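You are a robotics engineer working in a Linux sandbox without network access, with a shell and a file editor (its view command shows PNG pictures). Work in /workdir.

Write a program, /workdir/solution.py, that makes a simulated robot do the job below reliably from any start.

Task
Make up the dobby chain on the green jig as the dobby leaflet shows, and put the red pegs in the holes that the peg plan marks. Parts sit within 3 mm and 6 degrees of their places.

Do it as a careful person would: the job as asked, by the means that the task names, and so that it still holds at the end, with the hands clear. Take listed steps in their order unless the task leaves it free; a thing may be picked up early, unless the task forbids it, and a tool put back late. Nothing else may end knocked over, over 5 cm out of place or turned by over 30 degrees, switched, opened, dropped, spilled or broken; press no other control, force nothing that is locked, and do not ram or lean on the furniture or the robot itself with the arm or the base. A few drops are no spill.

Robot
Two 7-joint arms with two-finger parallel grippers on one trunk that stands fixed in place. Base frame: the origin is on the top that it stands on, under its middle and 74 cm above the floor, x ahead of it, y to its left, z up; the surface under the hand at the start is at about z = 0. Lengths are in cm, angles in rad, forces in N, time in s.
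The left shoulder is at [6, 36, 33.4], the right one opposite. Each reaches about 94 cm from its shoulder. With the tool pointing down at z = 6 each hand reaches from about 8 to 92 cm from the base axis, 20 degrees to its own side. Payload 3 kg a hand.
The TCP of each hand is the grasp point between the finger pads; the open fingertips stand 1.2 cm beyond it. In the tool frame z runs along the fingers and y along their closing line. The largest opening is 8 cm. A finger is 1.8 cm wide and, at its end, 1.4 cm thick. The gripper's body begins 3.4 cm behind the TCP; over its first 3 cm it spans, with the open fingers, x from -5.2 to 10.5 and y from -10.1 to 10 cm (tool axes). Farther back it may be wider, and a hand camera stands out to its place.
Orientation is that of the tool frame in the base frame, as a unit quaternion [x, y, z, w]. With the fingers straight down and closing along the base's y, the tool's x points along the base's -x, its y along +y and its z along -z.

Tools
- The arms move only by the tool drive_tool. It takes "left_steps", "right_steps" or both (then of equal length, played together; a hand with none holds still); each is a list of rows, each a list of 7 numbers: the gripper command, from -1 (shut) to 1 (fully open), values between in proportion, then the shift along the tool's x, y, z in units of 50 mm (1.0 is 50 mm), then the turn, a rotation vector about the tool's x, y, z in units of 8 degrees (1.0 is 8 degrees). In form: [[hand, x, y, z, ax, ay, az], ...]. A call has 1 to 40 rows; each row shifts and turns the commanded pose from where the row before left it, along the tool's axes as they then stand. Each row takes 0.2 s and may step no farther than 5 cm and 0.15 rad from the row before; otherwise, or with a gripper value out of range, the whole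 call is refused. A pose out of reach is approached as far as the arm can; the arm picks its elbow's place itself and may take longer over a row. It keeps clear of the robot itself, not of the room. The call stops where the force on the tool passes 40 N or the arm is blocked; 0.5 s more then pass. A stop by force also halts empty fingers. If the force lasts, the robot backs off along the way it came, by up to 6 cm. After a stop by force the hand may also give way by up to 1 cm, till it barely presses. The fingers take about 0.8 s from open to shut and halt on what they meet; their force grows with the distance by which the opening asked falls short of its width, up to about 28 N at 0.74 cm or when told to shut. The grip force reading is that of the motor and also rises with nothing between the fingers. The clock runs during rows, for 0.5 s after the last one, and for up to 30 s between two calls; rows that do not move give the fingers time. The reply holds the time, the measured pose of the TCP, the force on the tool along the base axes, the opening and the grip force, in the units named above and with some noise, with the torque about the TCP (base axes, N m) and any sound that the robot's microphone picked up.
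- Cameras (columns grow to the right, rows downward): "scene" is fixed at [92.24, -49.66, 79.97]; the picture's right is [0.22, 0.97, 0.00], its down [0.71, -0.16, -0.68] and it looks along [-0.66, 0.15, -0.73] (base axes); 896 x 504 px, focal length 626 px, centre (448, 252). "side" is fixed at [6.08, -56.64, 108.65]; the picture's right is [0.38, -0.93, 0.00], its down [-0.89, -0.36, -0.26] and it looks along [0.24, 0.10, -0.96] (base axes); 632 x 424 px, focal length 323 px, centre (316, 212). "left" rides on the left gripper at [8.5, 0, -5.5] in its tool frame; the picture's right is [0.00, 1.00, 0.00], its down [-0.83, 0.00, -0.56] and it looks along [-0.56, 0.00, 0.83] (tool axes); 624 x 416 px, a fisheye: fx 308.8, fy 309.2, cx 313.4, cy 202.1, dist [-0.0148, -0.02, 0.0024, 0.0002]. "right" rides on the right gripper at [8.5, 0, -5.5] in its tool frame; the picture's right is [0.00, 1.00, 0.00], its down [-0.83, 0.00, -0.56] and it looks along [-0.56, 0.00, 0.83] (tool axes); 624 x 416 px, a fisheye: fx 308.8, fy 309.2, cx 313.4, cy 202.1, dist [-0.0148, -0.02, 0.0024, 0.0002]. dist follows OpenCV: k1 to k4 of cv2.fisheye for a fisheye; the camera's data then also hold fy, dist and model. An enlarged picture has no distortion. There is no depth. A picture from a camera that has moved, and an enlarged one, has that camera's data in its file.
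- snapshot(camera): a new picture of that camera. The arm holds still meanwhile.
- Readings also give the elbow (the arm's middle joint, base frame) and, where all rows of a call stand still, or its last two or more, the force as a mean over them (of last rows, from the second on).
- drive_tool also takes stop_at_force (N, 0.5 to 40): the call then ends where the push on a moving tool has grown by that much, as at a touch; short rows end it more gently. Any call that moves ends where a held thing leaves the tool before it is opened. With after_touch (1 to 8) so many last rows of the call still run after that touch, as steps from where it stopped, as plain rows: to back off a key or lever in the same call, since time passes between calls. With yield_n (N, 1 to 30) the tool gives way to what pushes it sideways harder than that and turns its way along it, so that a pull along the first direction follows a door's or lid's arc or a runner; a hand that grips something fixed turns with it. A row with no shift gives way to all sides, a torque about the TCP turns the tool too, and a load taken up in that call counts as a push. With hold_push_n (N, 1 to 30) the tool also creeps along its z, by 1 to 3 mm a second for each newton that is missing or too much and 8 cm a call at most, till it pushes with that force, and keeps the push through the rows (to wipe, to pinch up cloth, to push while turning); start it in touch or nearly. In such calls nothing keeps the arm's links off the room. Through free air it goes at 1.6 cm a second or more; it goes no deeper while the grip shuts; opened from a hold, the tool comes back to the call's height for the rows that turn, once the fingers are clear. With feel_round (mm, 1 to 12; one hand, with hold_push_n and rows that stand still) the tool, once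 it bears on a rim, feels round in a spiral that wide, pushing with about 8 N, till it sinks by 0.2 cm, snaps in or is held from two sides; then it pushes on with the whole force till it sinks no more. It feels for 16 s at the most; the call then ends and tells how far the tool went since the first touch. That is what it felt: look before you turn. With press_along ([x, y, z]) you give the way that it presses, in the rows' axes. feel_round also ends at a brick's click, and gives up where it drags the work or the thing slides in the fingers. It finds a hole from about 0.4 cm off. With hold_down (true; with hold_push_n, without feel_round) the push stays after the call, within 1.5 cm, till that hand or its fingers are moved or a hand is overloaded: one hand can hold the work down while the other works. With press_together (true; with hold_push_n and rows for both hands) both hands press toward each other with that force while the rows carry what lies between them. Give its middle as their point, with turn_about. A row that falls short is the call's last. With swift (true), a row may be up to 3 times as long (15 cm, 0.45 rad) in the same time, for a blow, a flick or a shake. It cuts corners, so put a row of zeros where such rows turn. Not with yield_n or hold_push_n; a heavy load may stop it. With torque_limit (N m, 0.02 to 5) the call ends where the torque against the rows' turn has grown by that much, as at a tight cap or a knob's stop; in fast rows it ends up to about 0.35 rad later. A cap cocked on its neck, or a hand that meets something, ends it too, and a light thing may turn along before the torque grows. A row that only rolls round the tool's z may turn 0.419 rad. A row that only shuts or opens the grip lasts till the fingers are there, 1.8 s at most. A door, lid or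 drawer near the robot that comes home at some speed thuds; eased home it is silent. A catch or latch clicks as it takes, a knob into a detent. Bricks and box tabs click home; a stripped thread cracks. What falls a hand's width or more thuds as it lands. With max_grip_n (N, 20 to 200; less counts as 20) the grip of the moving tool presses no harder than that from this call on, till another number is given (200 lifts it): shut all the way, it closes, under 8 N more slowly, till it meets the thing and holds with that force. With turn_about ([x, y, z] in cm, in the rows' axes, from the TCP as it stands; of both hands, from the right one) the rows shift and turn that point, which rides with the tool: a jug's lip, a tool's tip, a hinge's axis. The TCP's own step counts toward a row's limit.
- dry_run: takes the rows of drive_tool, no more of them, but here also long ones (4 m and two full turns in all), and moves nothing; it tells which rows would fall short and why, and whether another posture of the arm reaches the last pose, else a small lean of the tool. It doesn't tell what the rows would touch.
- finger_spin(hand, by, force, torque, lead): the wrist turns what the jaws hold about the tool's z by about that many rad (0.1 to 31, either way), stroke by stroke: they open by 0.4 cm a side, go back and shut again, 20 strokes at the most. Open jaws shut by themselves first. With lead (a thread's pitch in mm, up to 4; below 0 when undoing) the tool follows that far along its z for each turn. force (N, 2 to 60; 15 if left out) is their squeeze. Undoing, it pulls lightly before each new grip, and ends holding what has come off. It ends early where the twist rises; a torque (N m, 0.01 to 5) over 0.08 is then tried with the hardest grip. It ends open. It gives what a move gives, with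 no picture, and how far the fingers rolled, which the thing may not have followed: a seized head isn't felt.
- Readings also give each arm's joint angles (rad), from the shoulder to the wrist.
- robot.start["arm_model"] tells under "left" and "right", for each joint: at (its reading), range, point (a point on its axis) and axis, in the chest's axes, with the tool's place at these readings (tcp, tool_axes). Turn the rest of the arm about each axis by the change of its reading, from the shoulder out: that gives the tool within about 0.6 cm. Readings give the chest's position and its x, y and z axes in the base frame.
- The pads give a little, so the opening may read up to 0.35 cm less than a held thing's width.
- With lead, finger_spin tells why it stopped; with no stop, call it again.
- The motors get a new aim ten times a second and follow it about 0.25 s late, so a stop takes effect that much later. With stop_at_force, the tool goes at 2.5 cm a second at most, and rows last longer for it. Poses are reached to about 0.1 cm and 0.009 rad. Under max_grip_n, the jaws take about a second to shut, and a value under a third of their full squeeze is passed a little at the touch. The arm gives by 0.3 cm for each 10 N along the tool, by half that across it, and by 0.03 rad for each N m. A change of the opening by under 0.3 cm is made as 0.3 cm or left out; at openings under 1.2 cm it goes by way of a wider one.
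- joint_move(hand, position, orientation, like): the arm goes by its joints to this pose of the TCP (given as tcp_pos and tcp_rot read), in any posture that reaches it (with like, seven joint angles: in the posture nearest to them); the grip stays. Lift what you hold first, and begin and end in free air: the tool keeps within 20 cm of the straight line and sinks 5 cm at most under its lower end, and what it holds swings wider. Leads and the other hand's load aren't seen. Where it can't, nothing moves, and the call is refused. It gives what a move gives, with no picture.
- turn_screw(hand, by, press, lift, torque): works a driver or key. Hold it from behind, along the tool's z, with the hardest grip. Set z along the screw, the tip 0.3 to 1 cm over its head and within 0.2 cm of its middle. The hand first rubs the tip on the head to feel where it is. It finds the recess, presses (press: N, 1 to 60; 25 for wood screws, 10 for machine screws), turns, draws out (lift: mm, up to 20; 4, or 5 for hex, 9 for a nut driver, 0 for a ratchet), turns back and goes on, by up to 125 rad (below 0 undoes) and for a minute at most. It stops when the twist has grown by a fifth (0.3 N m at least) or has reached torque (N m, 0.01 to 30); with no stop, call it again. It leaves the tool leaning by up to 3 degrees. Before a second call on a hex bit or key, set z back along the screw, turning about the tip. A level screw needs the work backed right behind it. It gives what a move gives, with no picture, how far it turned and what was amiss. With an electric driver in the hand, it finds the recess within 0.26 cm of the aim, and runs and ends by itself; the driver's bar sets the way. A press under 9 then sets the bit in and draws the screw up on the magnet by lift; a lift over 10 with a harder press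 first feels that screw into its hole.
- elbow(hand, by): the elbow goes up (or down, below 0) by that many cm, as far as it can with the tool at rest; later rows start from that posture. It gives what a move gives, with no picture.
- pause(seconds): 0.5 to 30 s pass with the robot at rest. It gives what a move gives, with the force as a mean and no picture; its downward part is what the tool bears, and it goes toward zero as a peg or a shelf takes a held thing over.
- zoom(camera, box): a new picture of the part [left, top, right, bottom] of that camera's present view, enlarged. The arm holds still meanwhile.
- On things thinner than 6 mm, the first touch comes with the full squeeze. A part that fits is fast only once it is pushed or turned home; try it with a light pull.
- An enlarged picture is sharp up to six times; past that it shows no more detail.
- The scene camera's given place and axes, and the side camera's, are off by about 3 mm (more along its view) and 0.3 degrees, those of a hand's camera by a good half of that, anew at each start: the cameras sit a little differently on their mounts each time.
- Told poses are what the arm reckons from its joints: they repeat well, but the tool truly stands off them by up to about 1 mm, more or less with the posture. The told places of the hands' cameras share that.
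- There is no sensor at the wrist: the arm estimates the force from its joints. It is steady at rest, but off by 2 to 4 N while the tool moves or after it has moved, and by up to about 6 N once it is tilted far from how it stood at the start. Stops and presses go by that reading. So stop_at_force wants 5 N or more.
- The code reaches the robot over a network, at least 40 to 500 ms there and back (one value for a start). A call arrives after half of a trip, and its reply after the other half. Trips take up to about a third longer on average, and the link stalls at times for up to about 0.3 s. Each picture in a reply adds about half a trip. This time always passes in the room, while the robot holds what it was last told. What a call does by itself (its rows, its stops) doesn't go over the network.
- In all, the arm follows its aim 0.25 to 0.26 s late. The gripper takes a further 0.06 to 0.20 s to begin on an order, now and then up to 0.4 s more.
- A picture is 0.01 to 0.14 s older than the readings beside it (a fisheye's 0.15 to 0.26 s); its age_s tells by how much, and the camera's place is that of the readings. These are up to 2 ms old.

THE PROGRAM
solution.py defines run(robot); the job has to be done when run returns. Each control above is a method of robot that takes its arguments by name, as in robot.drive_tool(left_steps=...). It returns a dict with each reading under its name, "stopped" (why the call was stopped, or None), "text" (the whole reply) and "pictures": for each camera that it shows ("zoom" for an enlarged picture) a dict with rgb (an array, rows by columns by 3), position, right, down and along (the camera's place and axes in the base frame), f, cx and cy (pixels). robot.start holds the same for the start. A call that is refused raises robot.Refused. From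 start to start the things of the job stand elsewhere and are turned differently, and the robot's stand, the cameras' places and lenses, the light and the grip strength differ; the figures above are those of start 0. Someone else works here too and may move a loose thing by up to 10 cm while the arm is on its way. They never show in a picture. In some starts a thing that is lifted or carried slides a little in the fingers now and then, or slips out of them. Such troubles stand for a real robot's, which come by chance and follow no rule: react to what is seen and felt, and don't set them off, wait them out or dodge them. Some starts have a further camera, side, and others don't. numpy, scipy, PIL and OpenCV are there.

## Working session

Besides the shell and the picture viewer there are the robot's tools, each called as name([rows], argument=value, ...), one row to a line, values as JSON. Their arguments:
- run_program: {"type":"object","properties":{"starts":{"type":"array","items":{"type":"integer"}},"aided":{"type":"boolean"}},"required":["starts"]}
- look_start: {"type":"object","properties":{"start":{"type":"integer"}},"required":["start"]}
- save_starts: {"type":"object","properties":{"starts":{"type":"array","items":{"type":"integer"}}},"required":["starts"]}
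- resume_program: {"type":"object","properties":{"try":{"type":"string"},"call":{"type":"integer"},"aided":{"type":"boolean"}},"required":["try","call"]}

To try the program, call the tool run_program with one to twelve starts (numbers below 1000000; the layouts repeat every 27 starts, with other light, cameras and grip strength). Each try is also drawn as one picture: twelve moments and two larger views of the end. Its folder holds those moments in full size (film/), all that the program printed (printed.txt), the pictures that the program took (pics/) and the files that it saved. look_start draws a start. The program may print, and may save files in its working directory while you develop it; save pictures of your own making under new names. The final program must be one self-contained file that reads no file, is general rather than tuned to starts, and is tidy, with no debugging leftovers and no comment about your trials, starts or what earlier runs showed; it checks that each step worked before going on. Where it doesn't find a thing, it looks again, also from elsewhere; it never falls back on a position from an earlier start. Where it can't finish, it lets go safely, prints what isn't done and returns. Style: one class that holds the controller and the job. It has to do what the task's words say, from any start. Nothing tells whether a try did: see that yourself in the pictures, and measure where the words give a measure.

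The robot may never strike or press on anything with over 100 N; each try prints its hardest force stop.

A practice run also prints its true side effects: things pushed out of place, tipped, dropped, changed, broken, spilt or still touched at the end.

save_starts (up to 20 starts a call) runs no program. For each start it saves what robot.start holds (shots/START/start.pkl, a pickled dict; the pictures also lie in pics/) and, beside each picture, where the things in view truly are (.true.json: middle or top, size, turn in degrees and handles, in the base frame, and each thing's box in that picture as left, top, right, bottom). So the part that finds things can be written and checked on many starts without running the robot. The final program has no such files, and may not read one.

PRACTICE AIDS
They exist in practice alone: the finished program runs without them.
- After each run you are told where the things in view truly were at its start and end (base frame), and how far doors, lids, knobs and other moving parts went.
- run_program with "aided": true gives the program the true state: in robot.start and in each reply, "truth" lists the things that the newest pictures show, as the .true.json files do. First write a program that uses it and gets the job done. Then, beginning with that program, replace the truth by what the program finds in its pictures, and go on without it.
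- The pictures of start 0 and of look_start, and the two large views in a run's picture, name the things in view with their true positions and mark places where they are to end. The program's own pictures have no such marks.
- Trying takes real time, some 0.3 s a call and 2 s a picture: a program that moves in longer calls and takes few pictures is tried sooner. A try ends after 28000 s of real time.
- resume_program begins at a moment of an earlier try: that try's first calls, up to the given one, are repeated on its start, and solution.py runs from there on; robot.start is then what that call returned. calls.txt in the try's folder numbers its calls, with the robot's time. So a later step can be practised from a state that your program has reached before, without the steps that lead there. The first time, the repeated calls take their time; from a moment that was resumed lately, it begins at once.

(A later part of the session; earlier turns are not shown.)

View /workdir/dev/v.png

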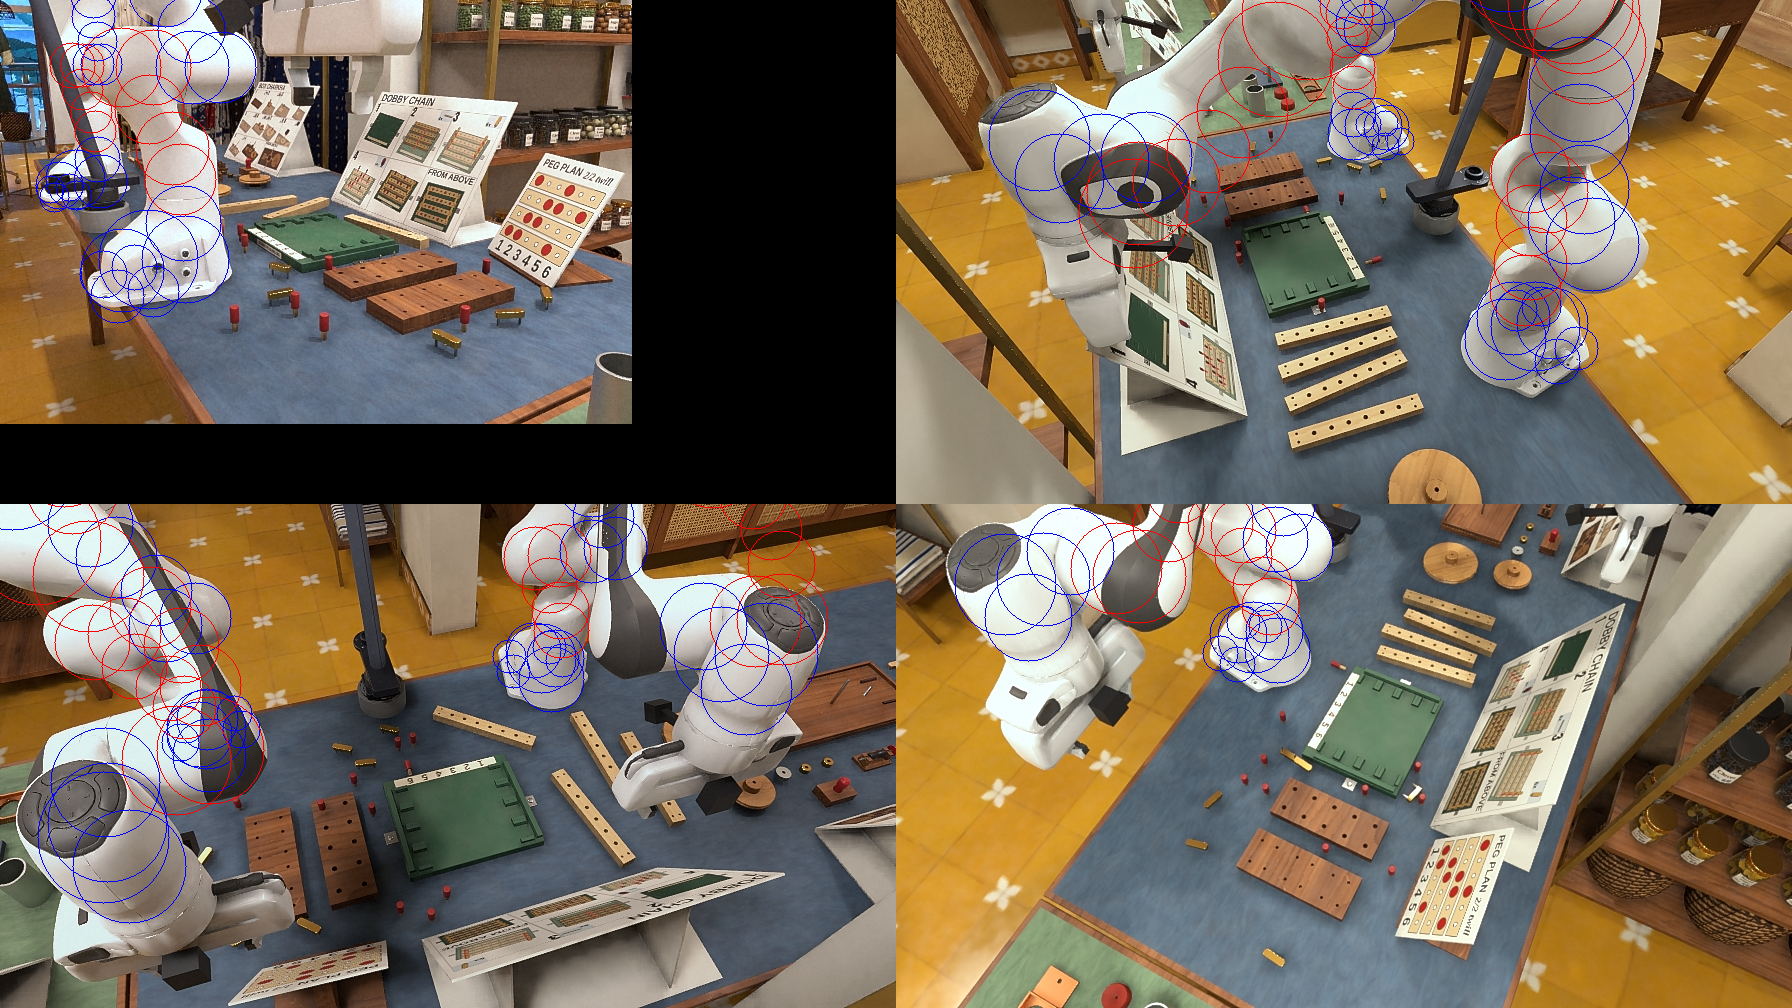

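```bash
cd /workdir; ls; ls dev runs shots; cat dev/base.py dev/cam.py dev/kin.py dev/sph.py dev/m.py dev/lst.py
```

```text
dev
pics
runs
shots
solution.py
start0
dev:
base.py
cam.py
h1.py
h2.py
h3.py
k1.py
k2.py
k3.py
kin.py
lst.py
m.py
o1.py
sph.py
v.png
v2.png

runs:
002_start1
004_start1
005_start1
006_start11
007_start11
008_start1
009_start1
010_start11

shots:
0
1
10
11
12
13
14
15
16
17
18
19
2
20
21
22
23
24
25
26
27
28
29
3
4
5
6
7
8
9
import numpy as np, cv2, pickle
from scipy.spatial.transform import Rotation as Rot
def rotm(q): return Rot.from_quat(q).as_matrix()
def down(yaw=0.0, pitch=0.0):
    # tool down, turned by yaw about base z; pitch about tool y
    R=np.diag([-1.,1,-1])
    return Rot.from_euler('z',yaw,degrees=True).as_matrix()@R@Rot.from_euler('y',pitch,degrees=True).as_matrix()
class B:
    def __init__(s,robot):
        s.r=robot; s.st=robot.start; s.g={'left':1,'right':1}
    def pose(s,h):
        return np.array(s.st[h+'_tcp_pos']), rotm(s.st[h+'_tcp_rot'])
    def rows(s,h,p,R,g,step=4.5,rs=0.13):
        p0,R0=s.pose(h)
        rv=Rot.from_matrix(R0.T@R).as_rotvec()
        n=int(max(1,np.ceil(np.linalg.norm(p-p0)/step),np.ceil(np.linalg.norm(rv)/rs)))
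        rows=[];Rc=R0
        for i in range(n):
            d=Rc.T@(p-p0)/n/5
            rows.append([g,*d,*(rv/n/np.radians(8))])
            Rc=Rc@Rot.from_rotvec(rv/n).as_matrix()
        return [[float(x) for x in r] for r in rows]
    def go(s,h,p,R=None,g=None,step=4.5,**kw):
        if R is None: R=s.pose(h)[1]
        if g is not None: s.g[h]=g
        rows=s.rows(h,np.array(p,float),R,s.g[h],step)
        for i in range(0,len(rows),40):
            s.st=s.r.drive_tool(**{h+'_steps':rows[i:i+40]},**kw)
        print(h,'->',p,'got',s.st[h+'_tcp_pos'],s.st['stopped'],s.st[h+'_contact_force'],s.st[h+'_width'],s.st['time'])
        return s.st
import numpy as np, cv2, json
class Cam:
    def __init__(s,d,rgb=None):
        s.p=np.array(d['position'],float)
        R=np.array([d['right'],d['down'],d['along']],float)
        u,_,vt=np.linalg.svd(R); s.R=u@vt
        s.f=d['f']; s.fy=d.get('fy',d['f']); s.c=np.array([d['cx'],d['cy']])
        s.k=np.array(d['dist']) if d.get('model')=='fisheye' else None
        s.rgb=d.get('rgb',rgb)
    @staticmethod
    def load(png):
        return Cam(json.load(open(png[:-4]+'.json')),cv2.imread(png)[...,::-1].copy())
    def proj(s,P):
        q=(np.asarray(P,float)-s.p)@s.R.T
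        if s.k is None:
            z=np.where(q[...,2:]>1e-6,q[...,2:],np.nan)
            n=q[...,:2]/z
        else:
            r=np.linalg.norm(q[...,:2],axis=-1,keepdims=True); t=np.arctan2(r,q[...,2:])
            n=q[...,:2]/np.maximum(r,1e-9)*t*(1+s.k[0]*t**2+s.k[1]*t**4+s.k[2]*t**6+s.k[3]*t**8)
        return n*[s.f,s.fy]+s.c
    def ray(s,uv):
        n=(np.asarray(uv,float)-s.c)/[s.f,s.fy]
        if s.k is None: d=np.concatenate([n,np.ones_like(n[...,:1])],-1)
        else:
            td=np.linalg.norm(n,axis=-1,keepdims=True); t=td.copy()
            for _ in range(12): t=td/(1+s.k[0]*t**2+s.k[1]*t**4+s.k[2]*t**6+s.k[3]*t**8)
            d=np.concatenate([n/np.maximum(td,1e-9)*np.sin(t),np.cos(t)],-1)
        d=d@s.R
        return d/np.linalg.norm(d,axis=-1,keepdims=True)
    def at(s,uv,z):
        d=s.ray(uv); return s.p+d*((z-s.p[2])/d[...,2:])
    def ortho(s,x0,x1,y0,y1,z,res):
        # up = +x, left = +y
        X,Y=np.meshgrid(np.arange(x1,x0,-res),np.arange(y1,y0,-res),indexing='ij')
        uv=np.nan_to_num(s.proj(np.stack([X,Y,np.full_like(X,z)],-1)),nan=-1).astype(np.float32)
        return cv2.remap(s.rgb,uv[...,0],uv[...,1],cv2.INTER_LINEAR)
def grid(im,x0,x1,y0,y1,res,step=10):
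    im=np.ascontiguousarray(im)
    for x in np.arange(np.ceil(x0/step)*step,x1,step):
        r=int(round((x1-x)/res)); cv2.line(im,(0,r),(8,r),(255,255,0)); cv2.putText(im,f'{x:g}',(9,r+4),0,0.35,(255,255,0))
        for y in np.arange(np.ceil(y0/step)*step,y1,step):
            c=int(round((y1-y)/res)); cv2.drawMarker(im,(c,r),(255,255,0),0,5)
    for y in np.arange(np.ceil(y0/step)*step,y1,step):
        c=int(round((y1-y)/res)); cv2.putText(im,f'{y:g}',(c-8,10),0,0.35,(255,255,0))
    return im
import numpy as np
from scipy.spatial.transform import Rotation as Rot
# modified DH (a, d, alpha), cm
DH=[(0,33.3,0),(0,0,-np.pi/2),(0,31.6,np.pi/2),(8.25,0,np.pi/2),(-8.25,38.4,-np.pi/2),(0,0,np.pi/2),(8.8,0,np.pi/2)]
def frames(q):
    q=np.atleast_2d(q); T=np.tile(np.eye(4),(len(q),1,1)); out=[T]
    for i,(a,d,al) in enumerate(DH):
        c,s=np.cos(q[:,i]),np.sin(q[:,i]); ca,sa=np.cos(al),np.sin(al)
        A=np.zeros((len(q),4,4))
        A[:,0,0]=c;A[:,0,1]=-s;A[:,0,3]=a
        A[:,1,0]=s*ca;A[:,1,1]=c*ca;A[:,1,2]=-sa;A[:,1,3]=-sa*d
        A[:,2,0]=s*sa;A[:,2,1]=c*sa;A[:,2,2]=ca;A[:,2,3]=ca*d;A[:,3,3]=1
        T=T@A; out.append(T)
    return np.stack(out,1)
SG={'left':np.array([-1,1,-1,-1,-1,-1,-1.]),'right':np.array([1,1,1,-1,1,-1,1.])}
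OFF=np.array([0,0,0,0,0,np.pi,0])
BASE={'left':np.array([6,36,0.1]),'right':np.array([6,-36,0.1])}
RNG=np.array([[-2.86234, 2.86234], [-1.72788, 1.72788], [-2.86234, 2.86234], [0.10472, 3.03687], [-2.86234, 2.86234], [-0.57596, 3.12414], [-3.64774, 2.07694]])
FL=np.diag([-1.,-1,1])
def fk(h,r):
    F=frames(np.atleast_2d(r)*SG[h]+OFF); F[:,:,:3,3]+=BASE[h]
    return F
def tcp(h,r):
    F=fk(h,r)[:,7]
    return F[:,:3,3]+20.7*F[:,:3,2], F[:,:3,:3]@FL
def rz(a):
    c,s=np.cos(a),np.sin(a);o=np.zeros_like(c)
    return np.stack([c,-s,o,s,c,o,o,o,o+1],-1).reshape(*np.shape(a),3,3)
RX=np.array([[1,0,0],[0,0,-1],[0,1,0.]])
def ik(h,p,R,n=120):
    r7=np.linspace(*RNG[6],n); q7=r7*SG[h][6]
    R7=R@FL
    R6=R7@rz(-q7)@RX.T
    W=p-20.7*R[:,2]-8.8*R6[:,:,0]
    v=BASE[h]+[0,0,33.3]-W
    a,b=np.hypot(31.6,8.25),np.hypot(38.4,8.25)
    with np.errstate(invalid='ignore'):
        inner=np.arccos((a*a+b*b-(v**2).sum(1))/(2*a*b))
        q4=inner-np.pi-np.arctan2(8.25,31.6)-np.arctan2(8.25,38.4)
        s4,c4=np.sin(q4),np.cos(q4)
        v4x=-8.25*c4-31.6*s4+8.25; v4y=8.25*s4-31.6*c4-38.4
        v6=np.einsum('nji,nj->ni',R6,v)
        ph=np.arctan2(v6[:,0],v6[:,1]); de=np.arccos(v4y/np.hypot(v6[:,0],v6[:,1]))
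    out=[]
    for s in (1,-1):
        q6=ph+s*de
        v5=np.einsum('nij,nj->ni',RX@rz(q6),v6)
        q5=np.arctan2(0*v4x,v4x)-np.arctan2(v5[:,1],v5[:,0])
        R3=R6@np.swapaxes(RX@rz(q4)@RX.T@rz(q5)@RX@rz(q6),1,2)
        for t in (1,-1):
            q2=t*np.arccos(np.clip(R3[:,2,2],-1,1)); q1=np.arctan2(t*R3[:,1,2],t*R3[:,0,2]); q3=np.arctan2(t*R3[:,2,1],-t*R3[:,2,0])
            r=(np.stack([q1,q2,q3,q4,q5,q6,q7],1)-OFF)*SG[h]
            r[:,:6]=(r[:,:6]+np.pi)%(2*np.pi)-np.pi
            out.append(r[np.all((r>=RNG[:,0])&(r<=RNG[:,1]),1)])
    return np.concatenate(out)
import time
np.set_printoptions(precision=3,suppress=True,linewidth=150)
CAMP=np.array([8.5,0,-5.5])
def jm(b,h,p,R,near=None):
    r=ik(h,np.array(p,float),R,400)
    if not len(r): print('no ik',p); return False
    if near is None: near=np.array(b.st[h+'_joint angles'])*[1,1,0,1,0,1,1]
    m=np.minimum(r-RNG[:,0],RNG[:,1]-r).min(1)
    q=r[np.argmin(((r-near)**2).sum(1)+50*np.maximum(0,.2-m))]
    try:
        b.st=b.r.joint_move(hand=h,position=list(map(float,p)),orientation=Rot.from_matrix(R).as_quat().tolist(),like=q.tolist())
    except b.r.Refused as e:
        print('REFUSED',e); return False
    print('JM',h,np.array(p),'got',np.array(b.st[h+'_joint angles']),b.st[h+'_tcp_pos'],b.st['stopped'],b.st['time'])
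    return True
def zoomat(b,h,P,half):
    p,R=b.pose(h)
    d=dict(position=p+R@CAMP,right=R@[0,1,0],down=R@[-.8271,0,-.5621],along=R@[-.5621,0,.8271],f=308.8,fy=309.2,cx=313.4,cy=202.1,dist=[-0.0148,-0.02,0.0024,0.0002],model='fisheye')
    uv=Cam(d).proj(P); s=half/np.linalg.norm(np.array(P)-d['position'])*309
    box=[max(0,uv[0]-s),max(0,uv[1]-s),min(624,uv[0]+s),min(416,uv[1]+s)]
    return b.r.zoom(camera=h,box=[int(round(v)) for v in box])['pictures']['zoom']
import sys; sys.path.insert(0,'dev')
from cam import *
from kin import *
import pickle
ARM=np.array([
(0,0,0,3,7.3),(0,0,0,9,6.2),(0,-6,0,4,8.0),(0,-10,0,3,6.5),(0,-7,6,1,4),(0,-7,-6,1,4),(0,-12,5,1,4),(0,-12,-5,1,4),
(1,0,0,-17,5.7),(1,0,-1,-12,5.7),(1,0,-4,-6,5.3),(1,0,-7.5,0,5.7),(1,0,-3,0,5.7),
(2,0,0,3,5.7),(2,0,0,7.5,5.7),(2,0,-6,4,5.3),(2,0,-12,1,5.7),(2,0,-17,0,5.7),
(3,0,0,-10,5.7),(3,2,1,-6,5.5),(3,8.25,6,0,5.5),(3,8.25,2,0,5.5),(3,5,4,-3,5.3),
(4,0,0,2,5.5),(4,0,0,6,5.5),(4,-4,3,4,5.3),(4,-8.25,9.5,0,5.7),(4,-7,6,1,5.5),
(5,0,0,-22,5.7),(5,0,3,-18,5.0),(5,0,7,-14,3.8),(5,0,8.5,-10,3.5),(5,0,9,-6,3.8),(5,0,8,0,5.0),(5,0,5,0,5.0),
(6,0,0,1,4.8),(6,4.5,0,1,5.0),(6,8.8,3.5,0,4.9),(6,8.8,-1,0,4.6)],float)
if __name__=='__main__':
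  out=[]
  for s,n in [(4,'side'),(12,'scene'),(22,'scene'),(11,'scene')]:
    st=pickle.load(open(f'shots/{s}/start.pkl','rb')); c=Cam(st['pictures'][n]); im=c.rgb.copy()
    for h in ('left','right'):
        F=fk(h,np.array(st[h+'_joint angles']))[0]
        for l,x,y,z,r in ARM:
            P=F[int(l)]@[x,y,z,1]; uv=c.proj(P[:3]); d=(P[:3]-c.p)@c.R[2]
            if np.isfinite(uv).all(): cv2.circle(im,tuple(np.round(uv).astype(int)),int(r/d*c.f),(255,0,0) if l%2 else (0,0,255),1)
    out.append(cv2.copyMakeBorder(im,0,504-im.shape[0],0,896-im.shape[1],0))
  cv2.imwrite('dev/v.png',np.vstack([np.hstack(out[:2]),np.hstack(out[2:])])[...,::-1])
import cv2, numpy as np, sys, glob
# usage: m.py out cols rot scale files...
out,cols,rot,sc=sys.argv[1],int(sys.argv[2]),int(sys.argv[3]),float(sys.argv[4])
a=[cv2.imread(f) for f in sys.argv[5:]]
if rot: a=[cv2.rotate(x,cv2.ROTATE_180) for x in a]
a=[cv2.resize(x,None,fx=sc,fy=sc,interpolation=cv2.INTER_AREA if sc<1 else cv2.INTER_CUBIC) for x in a]
h=max(x.shape[0] for x in a); w=max(x.shape[1] for x in a)
rows=-(-len(a)//cols)
M=np.zeros((rows*h,cols*w,3),np.uint8)
for i,x in enumerate(a):
    cv2.putText(x,'/'.join(sys.argv[5+i].split('/')[-3::2])[:-4],(3,12),0,0.4,(0,255,255),1)
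    M[i//cols*h:i//cols*h+x.shape[0],i%cols*w:i%cols*w+x.shape[1]]=x
cv2.imwrite(out,M)
import pickle, json, glob, sys
for s in range(30):
    st=pickle.load(open(f'shots/{s}/start.pkl','rb'))
    th={}
    for f in glob.glob(f'shots/{s}/pics/*.true.json'):
        for t in json.load(open(f))['things']:
            th[(t['name'],tuple(t['centre']))]=t
    print('==',s,list(st['pictures']),st['left_tcp_pos'],st['right_tcp_pos'],st['pictures']['scene']['position'],st['pictures']['scene']['f'], st['pictures']['scene']['rgb'].shape, st['chest position'])
    for n in sorted(set(k[0] for k in th)):
        print('  ',n,len([1 for k in th if k[0]==n]),' '.join(f"({t['centre'][0]},{t['centre'][1]},{t['centre'][2]}|{t['yaw']:.0f},{t['tilt']})" for k,t in th.items() if k[0]==n))
```

View /workdir/start0/pics/000_scene.png

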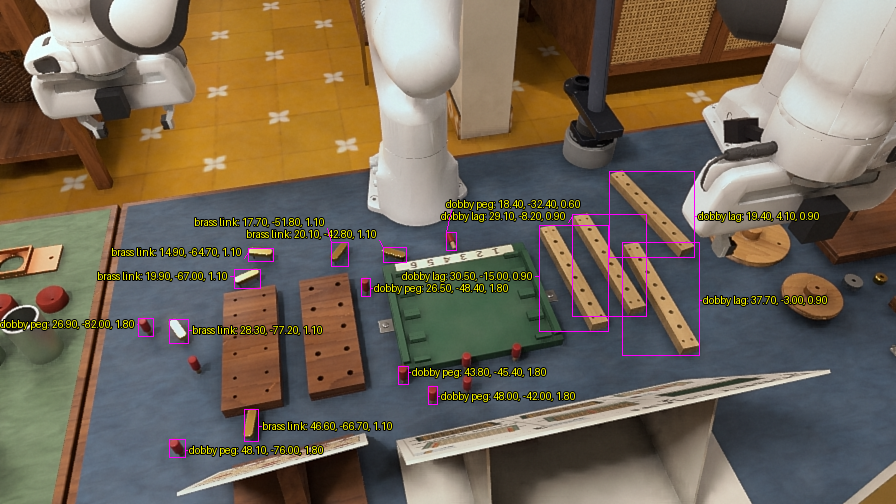

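```bash
cd /workdir; cat dev/o1.py; ls runs/*/ runs/002_start1/pics runs/004_start1/pics runs/008_start1/pics| head -150; python3 dev/lst.py | head -60
```

```text
import sys; sys.path.insert(0,'dev')
from cam import *
out=[]
for s in map(int,sys.argv[1:]):
    best=None
    cs=[Cam.load(f'shots/{s}/pics/000_{n}.png') for n in ('scene','side')]
    sh=-40 if s in (0,4,9,11,16) else (-25 if s==18 else 0)
    b=(-5,65,-55+sh,60+sh)
    row=[grid(c.ortho(*b,1.0,0.25),*b,0.25) for c in cs]
    cv2.putText(row[0],str(s),(20,40),0,1,(0,255,255),2)
    out.append(np.hstack(row))
if len(out)%2: out.append(out[0]*0)
cv2.imwrite('dev/v.png',np.vstack([np.hstack(out[i:i+2]) for i in range(0,len(out),2)])[...,::-1])
runs/002_start1/:
pics

runs/002_start1/pics:
000_left.json
000_left.png
000_right.json
000_right.png
000_scene.json
000_scene.png
000_side.json
000_side.png

runs/004_start1/:
calls.txt
film
film.png
pics
printed.txt
solution.py

runs/004_start1/pics:
000_left.json
000_left.png
000_right.json
000_right.png
000_scene.json
000_scene.png
000_side.json
000_side.png
001_zoom.json
001_zoom.png
006_right.json
006_right.png
007_zoom.json
007_zoom.png
009_right.json
009_right.png
010_zoom.json
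010_zoom.png
012_right.json
012_right.png
013_zoom.json
013_zoom.png

runs/005_start1/:
calls.txt
film
film.png
pics
printed.txt
solution.py

runs/006_start11/:
calls.txt
film
film.png
pics
printed.txt
solution.py

runs/007_start11/:
calls.txt
film
film.png
pics
printed.txt
solution.py

runs/008_start1/:
calls.txt
film
film.png
pics
printed.txt
solution.py

runs/008_start1/pics:
000_left.json
000_left.png
000_right.json
000_right.png
000_scene.json
000_scene.png
000_side.json
000_side.png
005_zoom.json
005_zoom.png
007_zoom.json
007_zoom.png
009_zoom.json
009_zoom.png
012_zoom.json
012_zoom.png
014_zoom.json
014_zoom.png
017_zoom.json
017_zoom.png
019_zoom.json
019_zoom.png
021_zoom.json
021_zoom.png
024_zoom.json
024_zoom.png
026_zoom.json
026_zoom.png
028_zoom.json
028_zoom.png
031_zoom.json
031_zoom.png

runs/009_start1/:
calls.txt
film
film.png
pics
printed.txt
solution.py

runs/010_start11/:
calls.txt
film
film.png
guard.pkl
pics
printed.txt
solution.py
== 0 ['scene', 'right', 'left', 'side'] [55.37, -7.91, 33.29] [6.95, -78.02, 24.37] [ 92.24 -49.66  79.97] 625.9 (504, 896, 3) [0.01, 0.02, 33.42]
   brass link 6 (19.9,-67.0,1.1|-160,0) (20.1,-42.8,1.1|-33,0) (46.6,-66.7,1.1|80,0) (17.7,-51.8,1.1|53,0) (14.9,-64.7,1.1|-19,0) (28.3,-77.2,1.1|118,0)
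   dobby lag 4 (30.5,-15.0,0.9|3,0) (29.1,-8.2,0.9|3,0) (37.7,-3.0,0.9|0,0) (19.4,4.1,0.9|10,0)
   dobby peg 6 (26.5,-48.4,1.8|-122,0) (18.4,-32.4,0.6|94,90) (43.8,-45.4,1.8|15,0) (48.0,-42.0,1.8|132,0) (48.1,-76.0,1.8|-118,0) (26.9,-82.0,1.8|27,0)
== 1 ['scene', 'right', 'left', 'side'] [60.21, 35.53, 28.48] [58.6, -22.72, 33.06] [ 43.57 -68.47  75.62] 531.1 (504, 896, 3) [-0.0, 0.02, 33.38]
   brass link 6 (19.8,-2.4,0.6|32,90) (27.0,-37.1,1.1|-58,0) (30.9,-32.5,1.1|-94,0) (31.5,-7.4,0.6|29,90) (50.9,-24.3,1.1|-41,0) (51.0,-4.8,1.1|179,0)
   dobby lag 4 (28.5,24.2,0.9|10,0) (32.4,31.6,0.9|6,0) (33.5,37.2,0.9|0,0) (23.6,43.2,0.9|-175,0)
   dobby peg 6 (41.7,-7.8,0.6|-4,90) (44.3,1.0,1.8|-56,0) (15.1,6.9,1.8|131,0) (8.4,-8.8,1.8|136,0) (16.4,-5.6,1.8|104,0) (47.1,4.7,1.8|-4,0)
== 2 ['scene', 'right', 'left', 'side'] [55.87, 15.37, 33.38] [46.99, -38.32, 35.06] [ 44.06  95.65 105.13] 692.4 (504, 896, 3) [0.0, -0.0, 33.38]
   brass link 6 (36.8,-42.0,1.1|138,0) (49.7,-19.1,1.1|1,0) (31.1,-34.7,1.1|148,0) (6.7,-13.2,1.1|-36,0) (26.0,-39.8,1.1|-21,0) (43.5,-7.4,1.1|65,0)
   dobby lag 4 (34.3,24.9,0.9|0,0) (33.3,29.9,0.9|0,0) (35.8,34.6,0.9|-2,0) (22.6,43.3,0.9|-171,0)
   dobby peg 6 (12.1,-23.0,1.8|84,0) (9.8,2.4,1.8|73,0) (21.4,13.1,1.8|-164,0) (25.2,-34.2,1.8|26,0) (20.5,-8.6,1.8|140,0) (48.6,1.0,1.8|-43,0)
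== 3 ['scene', 'right', 'left', 'side'] [52.5, 19.6, 28.69] [57.95, -30.65, 30.56] [41.15 79.67 79.15] 489.3 (504, 896, 3) [-0.0, 0.01, 33.4]
   brass link 6 (24.0,-34.8,1.1|-106,0) (13.0,-13.3,1.1|16,0) (30.7,-31.8,1.1|-173,0) (40.1,0.5,1.1|-83,0) (42.6,-31.3,1.1|48,0) (45.1,4.3,1.1|176,0)
   dobby lag 4 (27.5,29.4,0.9|167,0) (31.2,36.4,0.9|1,0) (32.5,41.4,0.9|-3,0) (26.3,48.4,0.9|0,0)
   dobby peg 6 (34.2,-15.6,0.6|-78,90) (43.2,20.7,1.8|-147,0) (32.6,-3.9,1.8|19,0) (10.3,-20.4,1.8|-2,0) (40.9,15.1,0.6|85,90) (16.3,11.1,1.8|-14,0)
== 4 ['scene', 'right', 'left', 'side'] [52.77, -4.1, 35.37] [6.89, -77.91, 31.31] [  43.36 -112.93   74.08] 573.4 (504, 896, 3) [-0.01, 0.02, 33.41]
   brass link 6 (24.9,-76.5,1.1|-173,0) (13.8,-54.1,1.1|86,0) (37.0,-75.6,1.1|-114,0) (18.6,-44.6,1.1|-154,0) (46.5,-74.0,1.1|137,0) (37.1,-49.0,1.1|92,180)
   dobby lag 4 (47.2,-34.9,0.9|98,0) (39.8,-12.3,0.9|23,0) (33.5,-2.8,0.9|0,0) (10.9,-11.2,0.9|177,0)
   dobby peg 6 (13.7,-66.4,1.8|50,0) (25.4,-48.7,1.8|-92,0) (17.0,-22.9,1.8|76,0) (20.5,-24.2,1.8|-105,0) (46.4,-62.7,1.8|-48,0) (30.5,-73.9,1.8|-123,0)
== 5 ['scene', 'right', 'left', 'side'] [50.48, 44.31, 25.96] [56.03, -5.84, 33.17] [ 54.42 -47.98  85.64] 561.7 (504, 896, 3) [-0.01, 0.02, 33.4]
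   brass link 6 (9.7,1.2,1.1|0,0) (25.6,-31.8,1.1|-87,0) (44.3,8.0,1.1|-158,0) (48.5,-10.0,1.1|150,0) (46.5,-2.3,1.1|129,0) (18.4,-2.4,1.1|144,0)
   dobby lag 4 (36.4,27.6,0.9|-16,0) (29.8,36.6,0.9|-8,0) (33.0,42.5,0.9|1,0) (24.8,47.8,0.9|-5,0)
   dobby peg 6 (39.6,-1.3,1.8|40,0) (5.9,-6.2,1.8|88,0) (26.4,-1.4,1.8|159,0) (5.1,-12.1,1.8|-94,0) (15.1,4.7,1.8|104,0) (12.4,-18.7,1.8|-6,0)
== 6 ['scene', 'right', 'left', 'side'] [62.69, 23.19, 25.11] [54.55, -31.62, 28.62] [26.44 77.85 77.46] 586.7 (504, 896, 3) [-0.0, 0.0, 33.38]
   brass link 6 (39.3,-7.7,0.6|-52,90) (35.3,-21.3,1.1|80,0) (41.1,-33.3,1.1|-92,0) (15.8,3.0,1.1|40,0) (31.0,-39.2,1.1|26,0) (44.9,-0.2,1.1|160,0)
   dobby lag 4 (37.1,24.9,0.9|8,0) (31.9,31.9,0.9|-1,0) (30.7,38.5,0.9|-3,0) (39.9,44.4,0.9|4,0)
   dobby peg 6 (43.7,-6.5,1.8|-9,0) (49.7,-24.7,1.8|64,0) (34.3,-7.1,2.1|-144,0) (23.6,-34.7,1.8|-10,0) (35.0,-38.8,1.8|-58,0) (16.9,-6.2,1.8|-141,0)
== 7 ['scene', 'right', 'left', 'side'] [44.69, 33.72, 32.58] [58.57, -7.94, 30.71] [ 64.73 -99.31  88.75] 692.4 (504, 896, 3) [-0.01, 0.02, 33.39]
   brass link 6 (16.0,0.3,1.1|127,0) (47.8,-9.5,1.1|16,0) (37.8,-39.4,1.1|-92,0) (52.9,-34.2,1.1|-7,0) (41.5,-7.4,1.1|145,0) (29.2,-37.0,1.1|128,0)
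   dobby lag 4 (33.9,25.0,0.9|-1,0) (38.6,31.4,0.9|5,0) (33.5,37.2,0.9|0,0) (26.1,43.3,0.9|9,0)
   dobby peg 6 (13.3,-8.7,1.8|55,0) (49.6,-22.1,1.8|-96,0) (43.7,8.5,1.8|-40,0) (30.9,-8.1,1.8|153,0) (12.7,-25.3,0.6|-33,90) (18.8,-20.8,1.8|-24,0)
== 8 ['scene', 'right', 'left', 'side'] [55.32, 9.06, 27.08] [44.15, -31.5, 27.56] [24.96 79.7  82.05] 617.8 (504, 896, 3) [0.02, 0.01, 33.41]
   brass link 6 (40.1,-36.7,1.1|-55,0) (16.7,6.0,1.1|-168,0) (43.0,-21.6,1.1|85,0) (13.0,-10.4,1.1|24,0) (12.0,-23.4,1.1|-166,0) (33.5,-37.3,1.1|98,0)
   dobby lag 4 (35.8,25.1,0.9|1,0) (35.3,32.1,0.9|1,0) (36.2,36.9,0.9|-1,0) (36.9,45.7,0.9|5,0)
   dobby peg 6 (18.8,14.8,0.6|-92,90) (17.0,-18.4,1.8|57,0) (45.0,-1.1,0.6|83,90) (46.1,7.2,1.8|137,0) (50.0,1.7,1.8|5,0) (14.9,-28.5,1.8|-140,0)
== 9 ['scene', 'right', 'left', 'side'] [58.4, -5.71, 32.63] [6.89, -77.97, 35.35] [101.34 -66.95  71.64] 570.8 (504, 896, 3) [-0.01, -0.02, 33.42]
   brass link 6 (46.1,-40.4,1.1|-19,0) (49.8,-68.8,1.1|-9,0) (31.8,-75.3,1.1|7,0) (33.5,-49.4,1.1|54,180) (23.7,-59.6,1.1|88,180) (44.7,-46.7,1.1|127,0)
   dobby lag 4 (22.8,-16.3,0.9|20,0) (37.6,-7.2,0.9|0,0) (33.5,-2.8,0.9|0,0) (31.6,5.4,0.9|2,0)
   dobby peg 6 (13.6,-53.4,1.8|3,0) (13.9,-49.1,1.8|-36,0) (35.4,-79.9,1.8|-42,0) (28.5,-46.2,1.8|-23,0) (49.8,-43.8,1.8|6,0) (25.9,-76.1,1.8|128,0)
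== 10 ['scene', 'right', 'left', 'side'] [45.77, 32.23, 31.01] [54.37, -13.2, 28.1] [ 25.47 113.63  86.18] 692.4 (504, 896, 3) [0.01, 0.01, 33.41]
   brass link 6 (46.5,-3.6,1.1|110,0) (4.7,-19.3,1.1|157,0) (31.2,-33.8,1.1|-81,0) (52.8,-36.6,1.1|-160,0) (20.5,-0.1,1.1|136,0) (51.4,-22.7,1.1|-155,0)
   dobby lag 4 (37.9,26.4,0.9|4,0) (33.5,31.6,0.9|0,0) (30.8,38.4,0.9|-1,0) (36.5,43.3,0.9|0,0)
   dobby peg 6 (8.9,-7.5,1.8|55,0) (38.1,-34.5,1.8|-139,0) (48.3,12.3,1.8|8,0) (39.4,-43.2,1.8|-67,0) (13.7,0.7,1.8|-22,0) (13.7,13.0,1.8|-13,0)
== 11 ['scene', 'right', 'left', 'side'] [61.58, -8.94, 28.45] [6.87, -77.97, 35.27] [ 53.94 -99.42  99.04] 562.5 (504, 896, 3) [-0.0, -0.0, 33.41]
   brass link 6 (23.8,-57.2,1.1|-100,0) (45.1,-52.6,0.6|-36,90) (19.9,-56.1,1.1|-97,180) (36.8,-90.9,1.1|-95,0) (12.2,-71.5,1.1|164,0) (14.5,-80.2,1.1|102,0)
   dobby lag 4 (35.8,-23.7,0.9|5,0) (34.1,-18.1,0.9|2,0) (36.9,-12.5,0.9|-2,0) (34.2,-6.3,0.9|-177,0)
   dobby peg 6 (15.0,-49.6,1.8|158,0) (37.1,-57.0,1.8|-93,0) (18.8,-31.9,0.6|87,90) (16.7,-59.9,1.8|-165,0) (15.6,-65.3,1.8|-179,0) (35.8,-70.6,1.8|171,0)
== 12 ['scene', 'right', 'left', 'side'] [62.8, 24.19, 25.08] [57.91, -33.78, 30.81] [50.24 72.36 74.71] 489.7 (504, 896, 3) [-0.02, -0.01, 33.39]
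   brass link 6 (5.0,-23.0,1.1|-73,0) (49.9,-33.9,1.1|8,0) (16.8,-29.3,1.1|-90,0) (32.6,-42.0,1.1|163,0) (8.2,-11.1,1.1|163,0) (10.5,-23.9,1.1|-139,0)
   dobby lag 4 (32.3,20.9,0.9|-3,0) (33.5,26.6,0.9|2,0) (34.0,32.2,0.9|5,0) (35.2,39.5,0.9|-3,0)
   dobby peg 6 (48.6,-23.6,1.8|135,0) (36.8,-10.9,0.6|89,90) (18.2,-12.8,1.8|-158,0) (26.8,-12.5,0.6|-2,90) (44.3,-5.0,1.8|44,0) (45.0,-1.4,1.8|109,0)
== 13 ['scene', 'right', 'left', 'side'] [52.66, 12.87, 29.98] [50.31, -33.82, 26.0] [43.65 78.19 81.64] 494.6 (504, 896, 3) [-0.01, 0.02, 33.42]
   brass link 6 (15.0,-26.1,1.1|-139,0) (35.9,-21.2,1.1|-70,0) (11.4,-19.5,1.1|114,0) (48.9,-6.7,1.1|-40,0) (9.2,-14.0,1.1|-91,0) (46.7,-21.3,1.1|72,180)
   dobby lag 4 (20.6,25.0,0.9|17,0) (46.6,10.0,0.9|-102,0) (28.1,36.3,0.9|-11,0) (31.1,45.9,0.9|4,0)
   dobby peg 6 (24.2,-34.5,1.8|-142,0) (15.3,-10.9,1.8|-55,0) (32.9,-33.7,1.8|117,0) (16.5,2.2,1.8|-34,0) (25.9,-6.3,1.8|-6,0) (20.0,16.5,1.8|-6,0)
== 14 ['scene', 'right', 'left', 'side'] [55.15, -1.82, 29.74] [45.61, -51.77, 35.32] [103.21 -19.5  123.62] 692.4 (504, 896, 3) [0.01, 0.0, 33.41]
   brass link 6 (25.9,-46.8,1.1|89,0) (20.6,-8.7,1.1|30,0) (9.5,-21.1,1.1|-169,0) (51.9,-38.2,1.1|-180,0) (40.8,-45.4,1.1|42,0) (46.7,-9.1,1.1|-44,0)
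   dobby lag 4 (37.2,14.9,0.9|-4,0) (22.2,21.5,0.9|-175,0) (34.8,27.6,0.9|0,0) (33.9,32.8,0.9|1,0)
   dobby peg 6 (46.6,-50.3,1.8|-137,0) (28.7,-43.3,1.8|17,0) (44.0,-2.9,1.8|160,0) (50.7,-23.0,1.8|-67,0) (20.8,-15.0,1.8|42,0) (42.1,-17.3,1.8|-90,0)
```

```bash
cd /workdir; python3 dev/m.py dev/v.png 3 1 1 runs/004_start1/pics/00[0-9]_[rz]*.png runs/004_start1/pics/01*.png; python3 dev/m.py dev/v2.png 4 1 0.75 runs/008_start1/pics/0*_zoom.png; cat runs/004_start1/solution.py | tail -30
```

```text
        rows=[];Rc=R0
        for i in range(n):
            d=Rc.T@(p-p0)/n/5
            rows.append([g,*d,*(rv/n/np.radians(8))])
            Rc=Rc@Rot.from_rotvec(rv/n).as_matrix()
        return [[float(x) for x in r] for r in rows]
    def go(s,h,p,R=None,g=None,step=4.5,**kw):
        if R is None: R=s.pose(h)[1]
        if g is not None: s.g[h]=g
        rows=s.rows(h,np.array(p,float),R,s.g[h],step)
        for i in range(0,len(rows),40):
            s.st=s.r.drive_tool(**{h+'_steps':rows[i:i+40]},**kw)
        print(h,'->',p,'got',s.st[h+'_tcp_pos'],s.st['stopped'],s.st[h+'_contact_force'],s.st[h+'_width'],s.st['time'])
        return s.st
def run(robot):
    b=B(robot)
    print(robot.start.keys())
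    r=robot.zoom(camera='side',box=[160,40,340,160]); print(r['text']); print(r['pictures'].keys()); print({k:(v if k!='rgb' else v.shape) for k,v in r['pictures']['zoom'].items()})
    b.go('left',[45,35,35],down(0))
    print(b.st['text'], b.st['pictures'].keys())
    b.go('right',[35,-22,30],down(0))
    b.go('right',[32,10,28],down(0,-15))
    r=robot.snapshot(camera='right'); print(r['text'], r['pictures'].keys())
    r=robot.zoom(camera='side',box=[160,40,340,160])
    b.go('right',[42,10,30],down(0,-15))
    r=robot.snapshot(camera='right')
    r=robot.zoom(camera='right',box=[156,60,468,268])
    b.go('right',[42,-22,30],down(0,-15))
    r=robot.snapshot(camera='right')
    r=robot.zoom(camera='right',box=[156,60,468,268])
```

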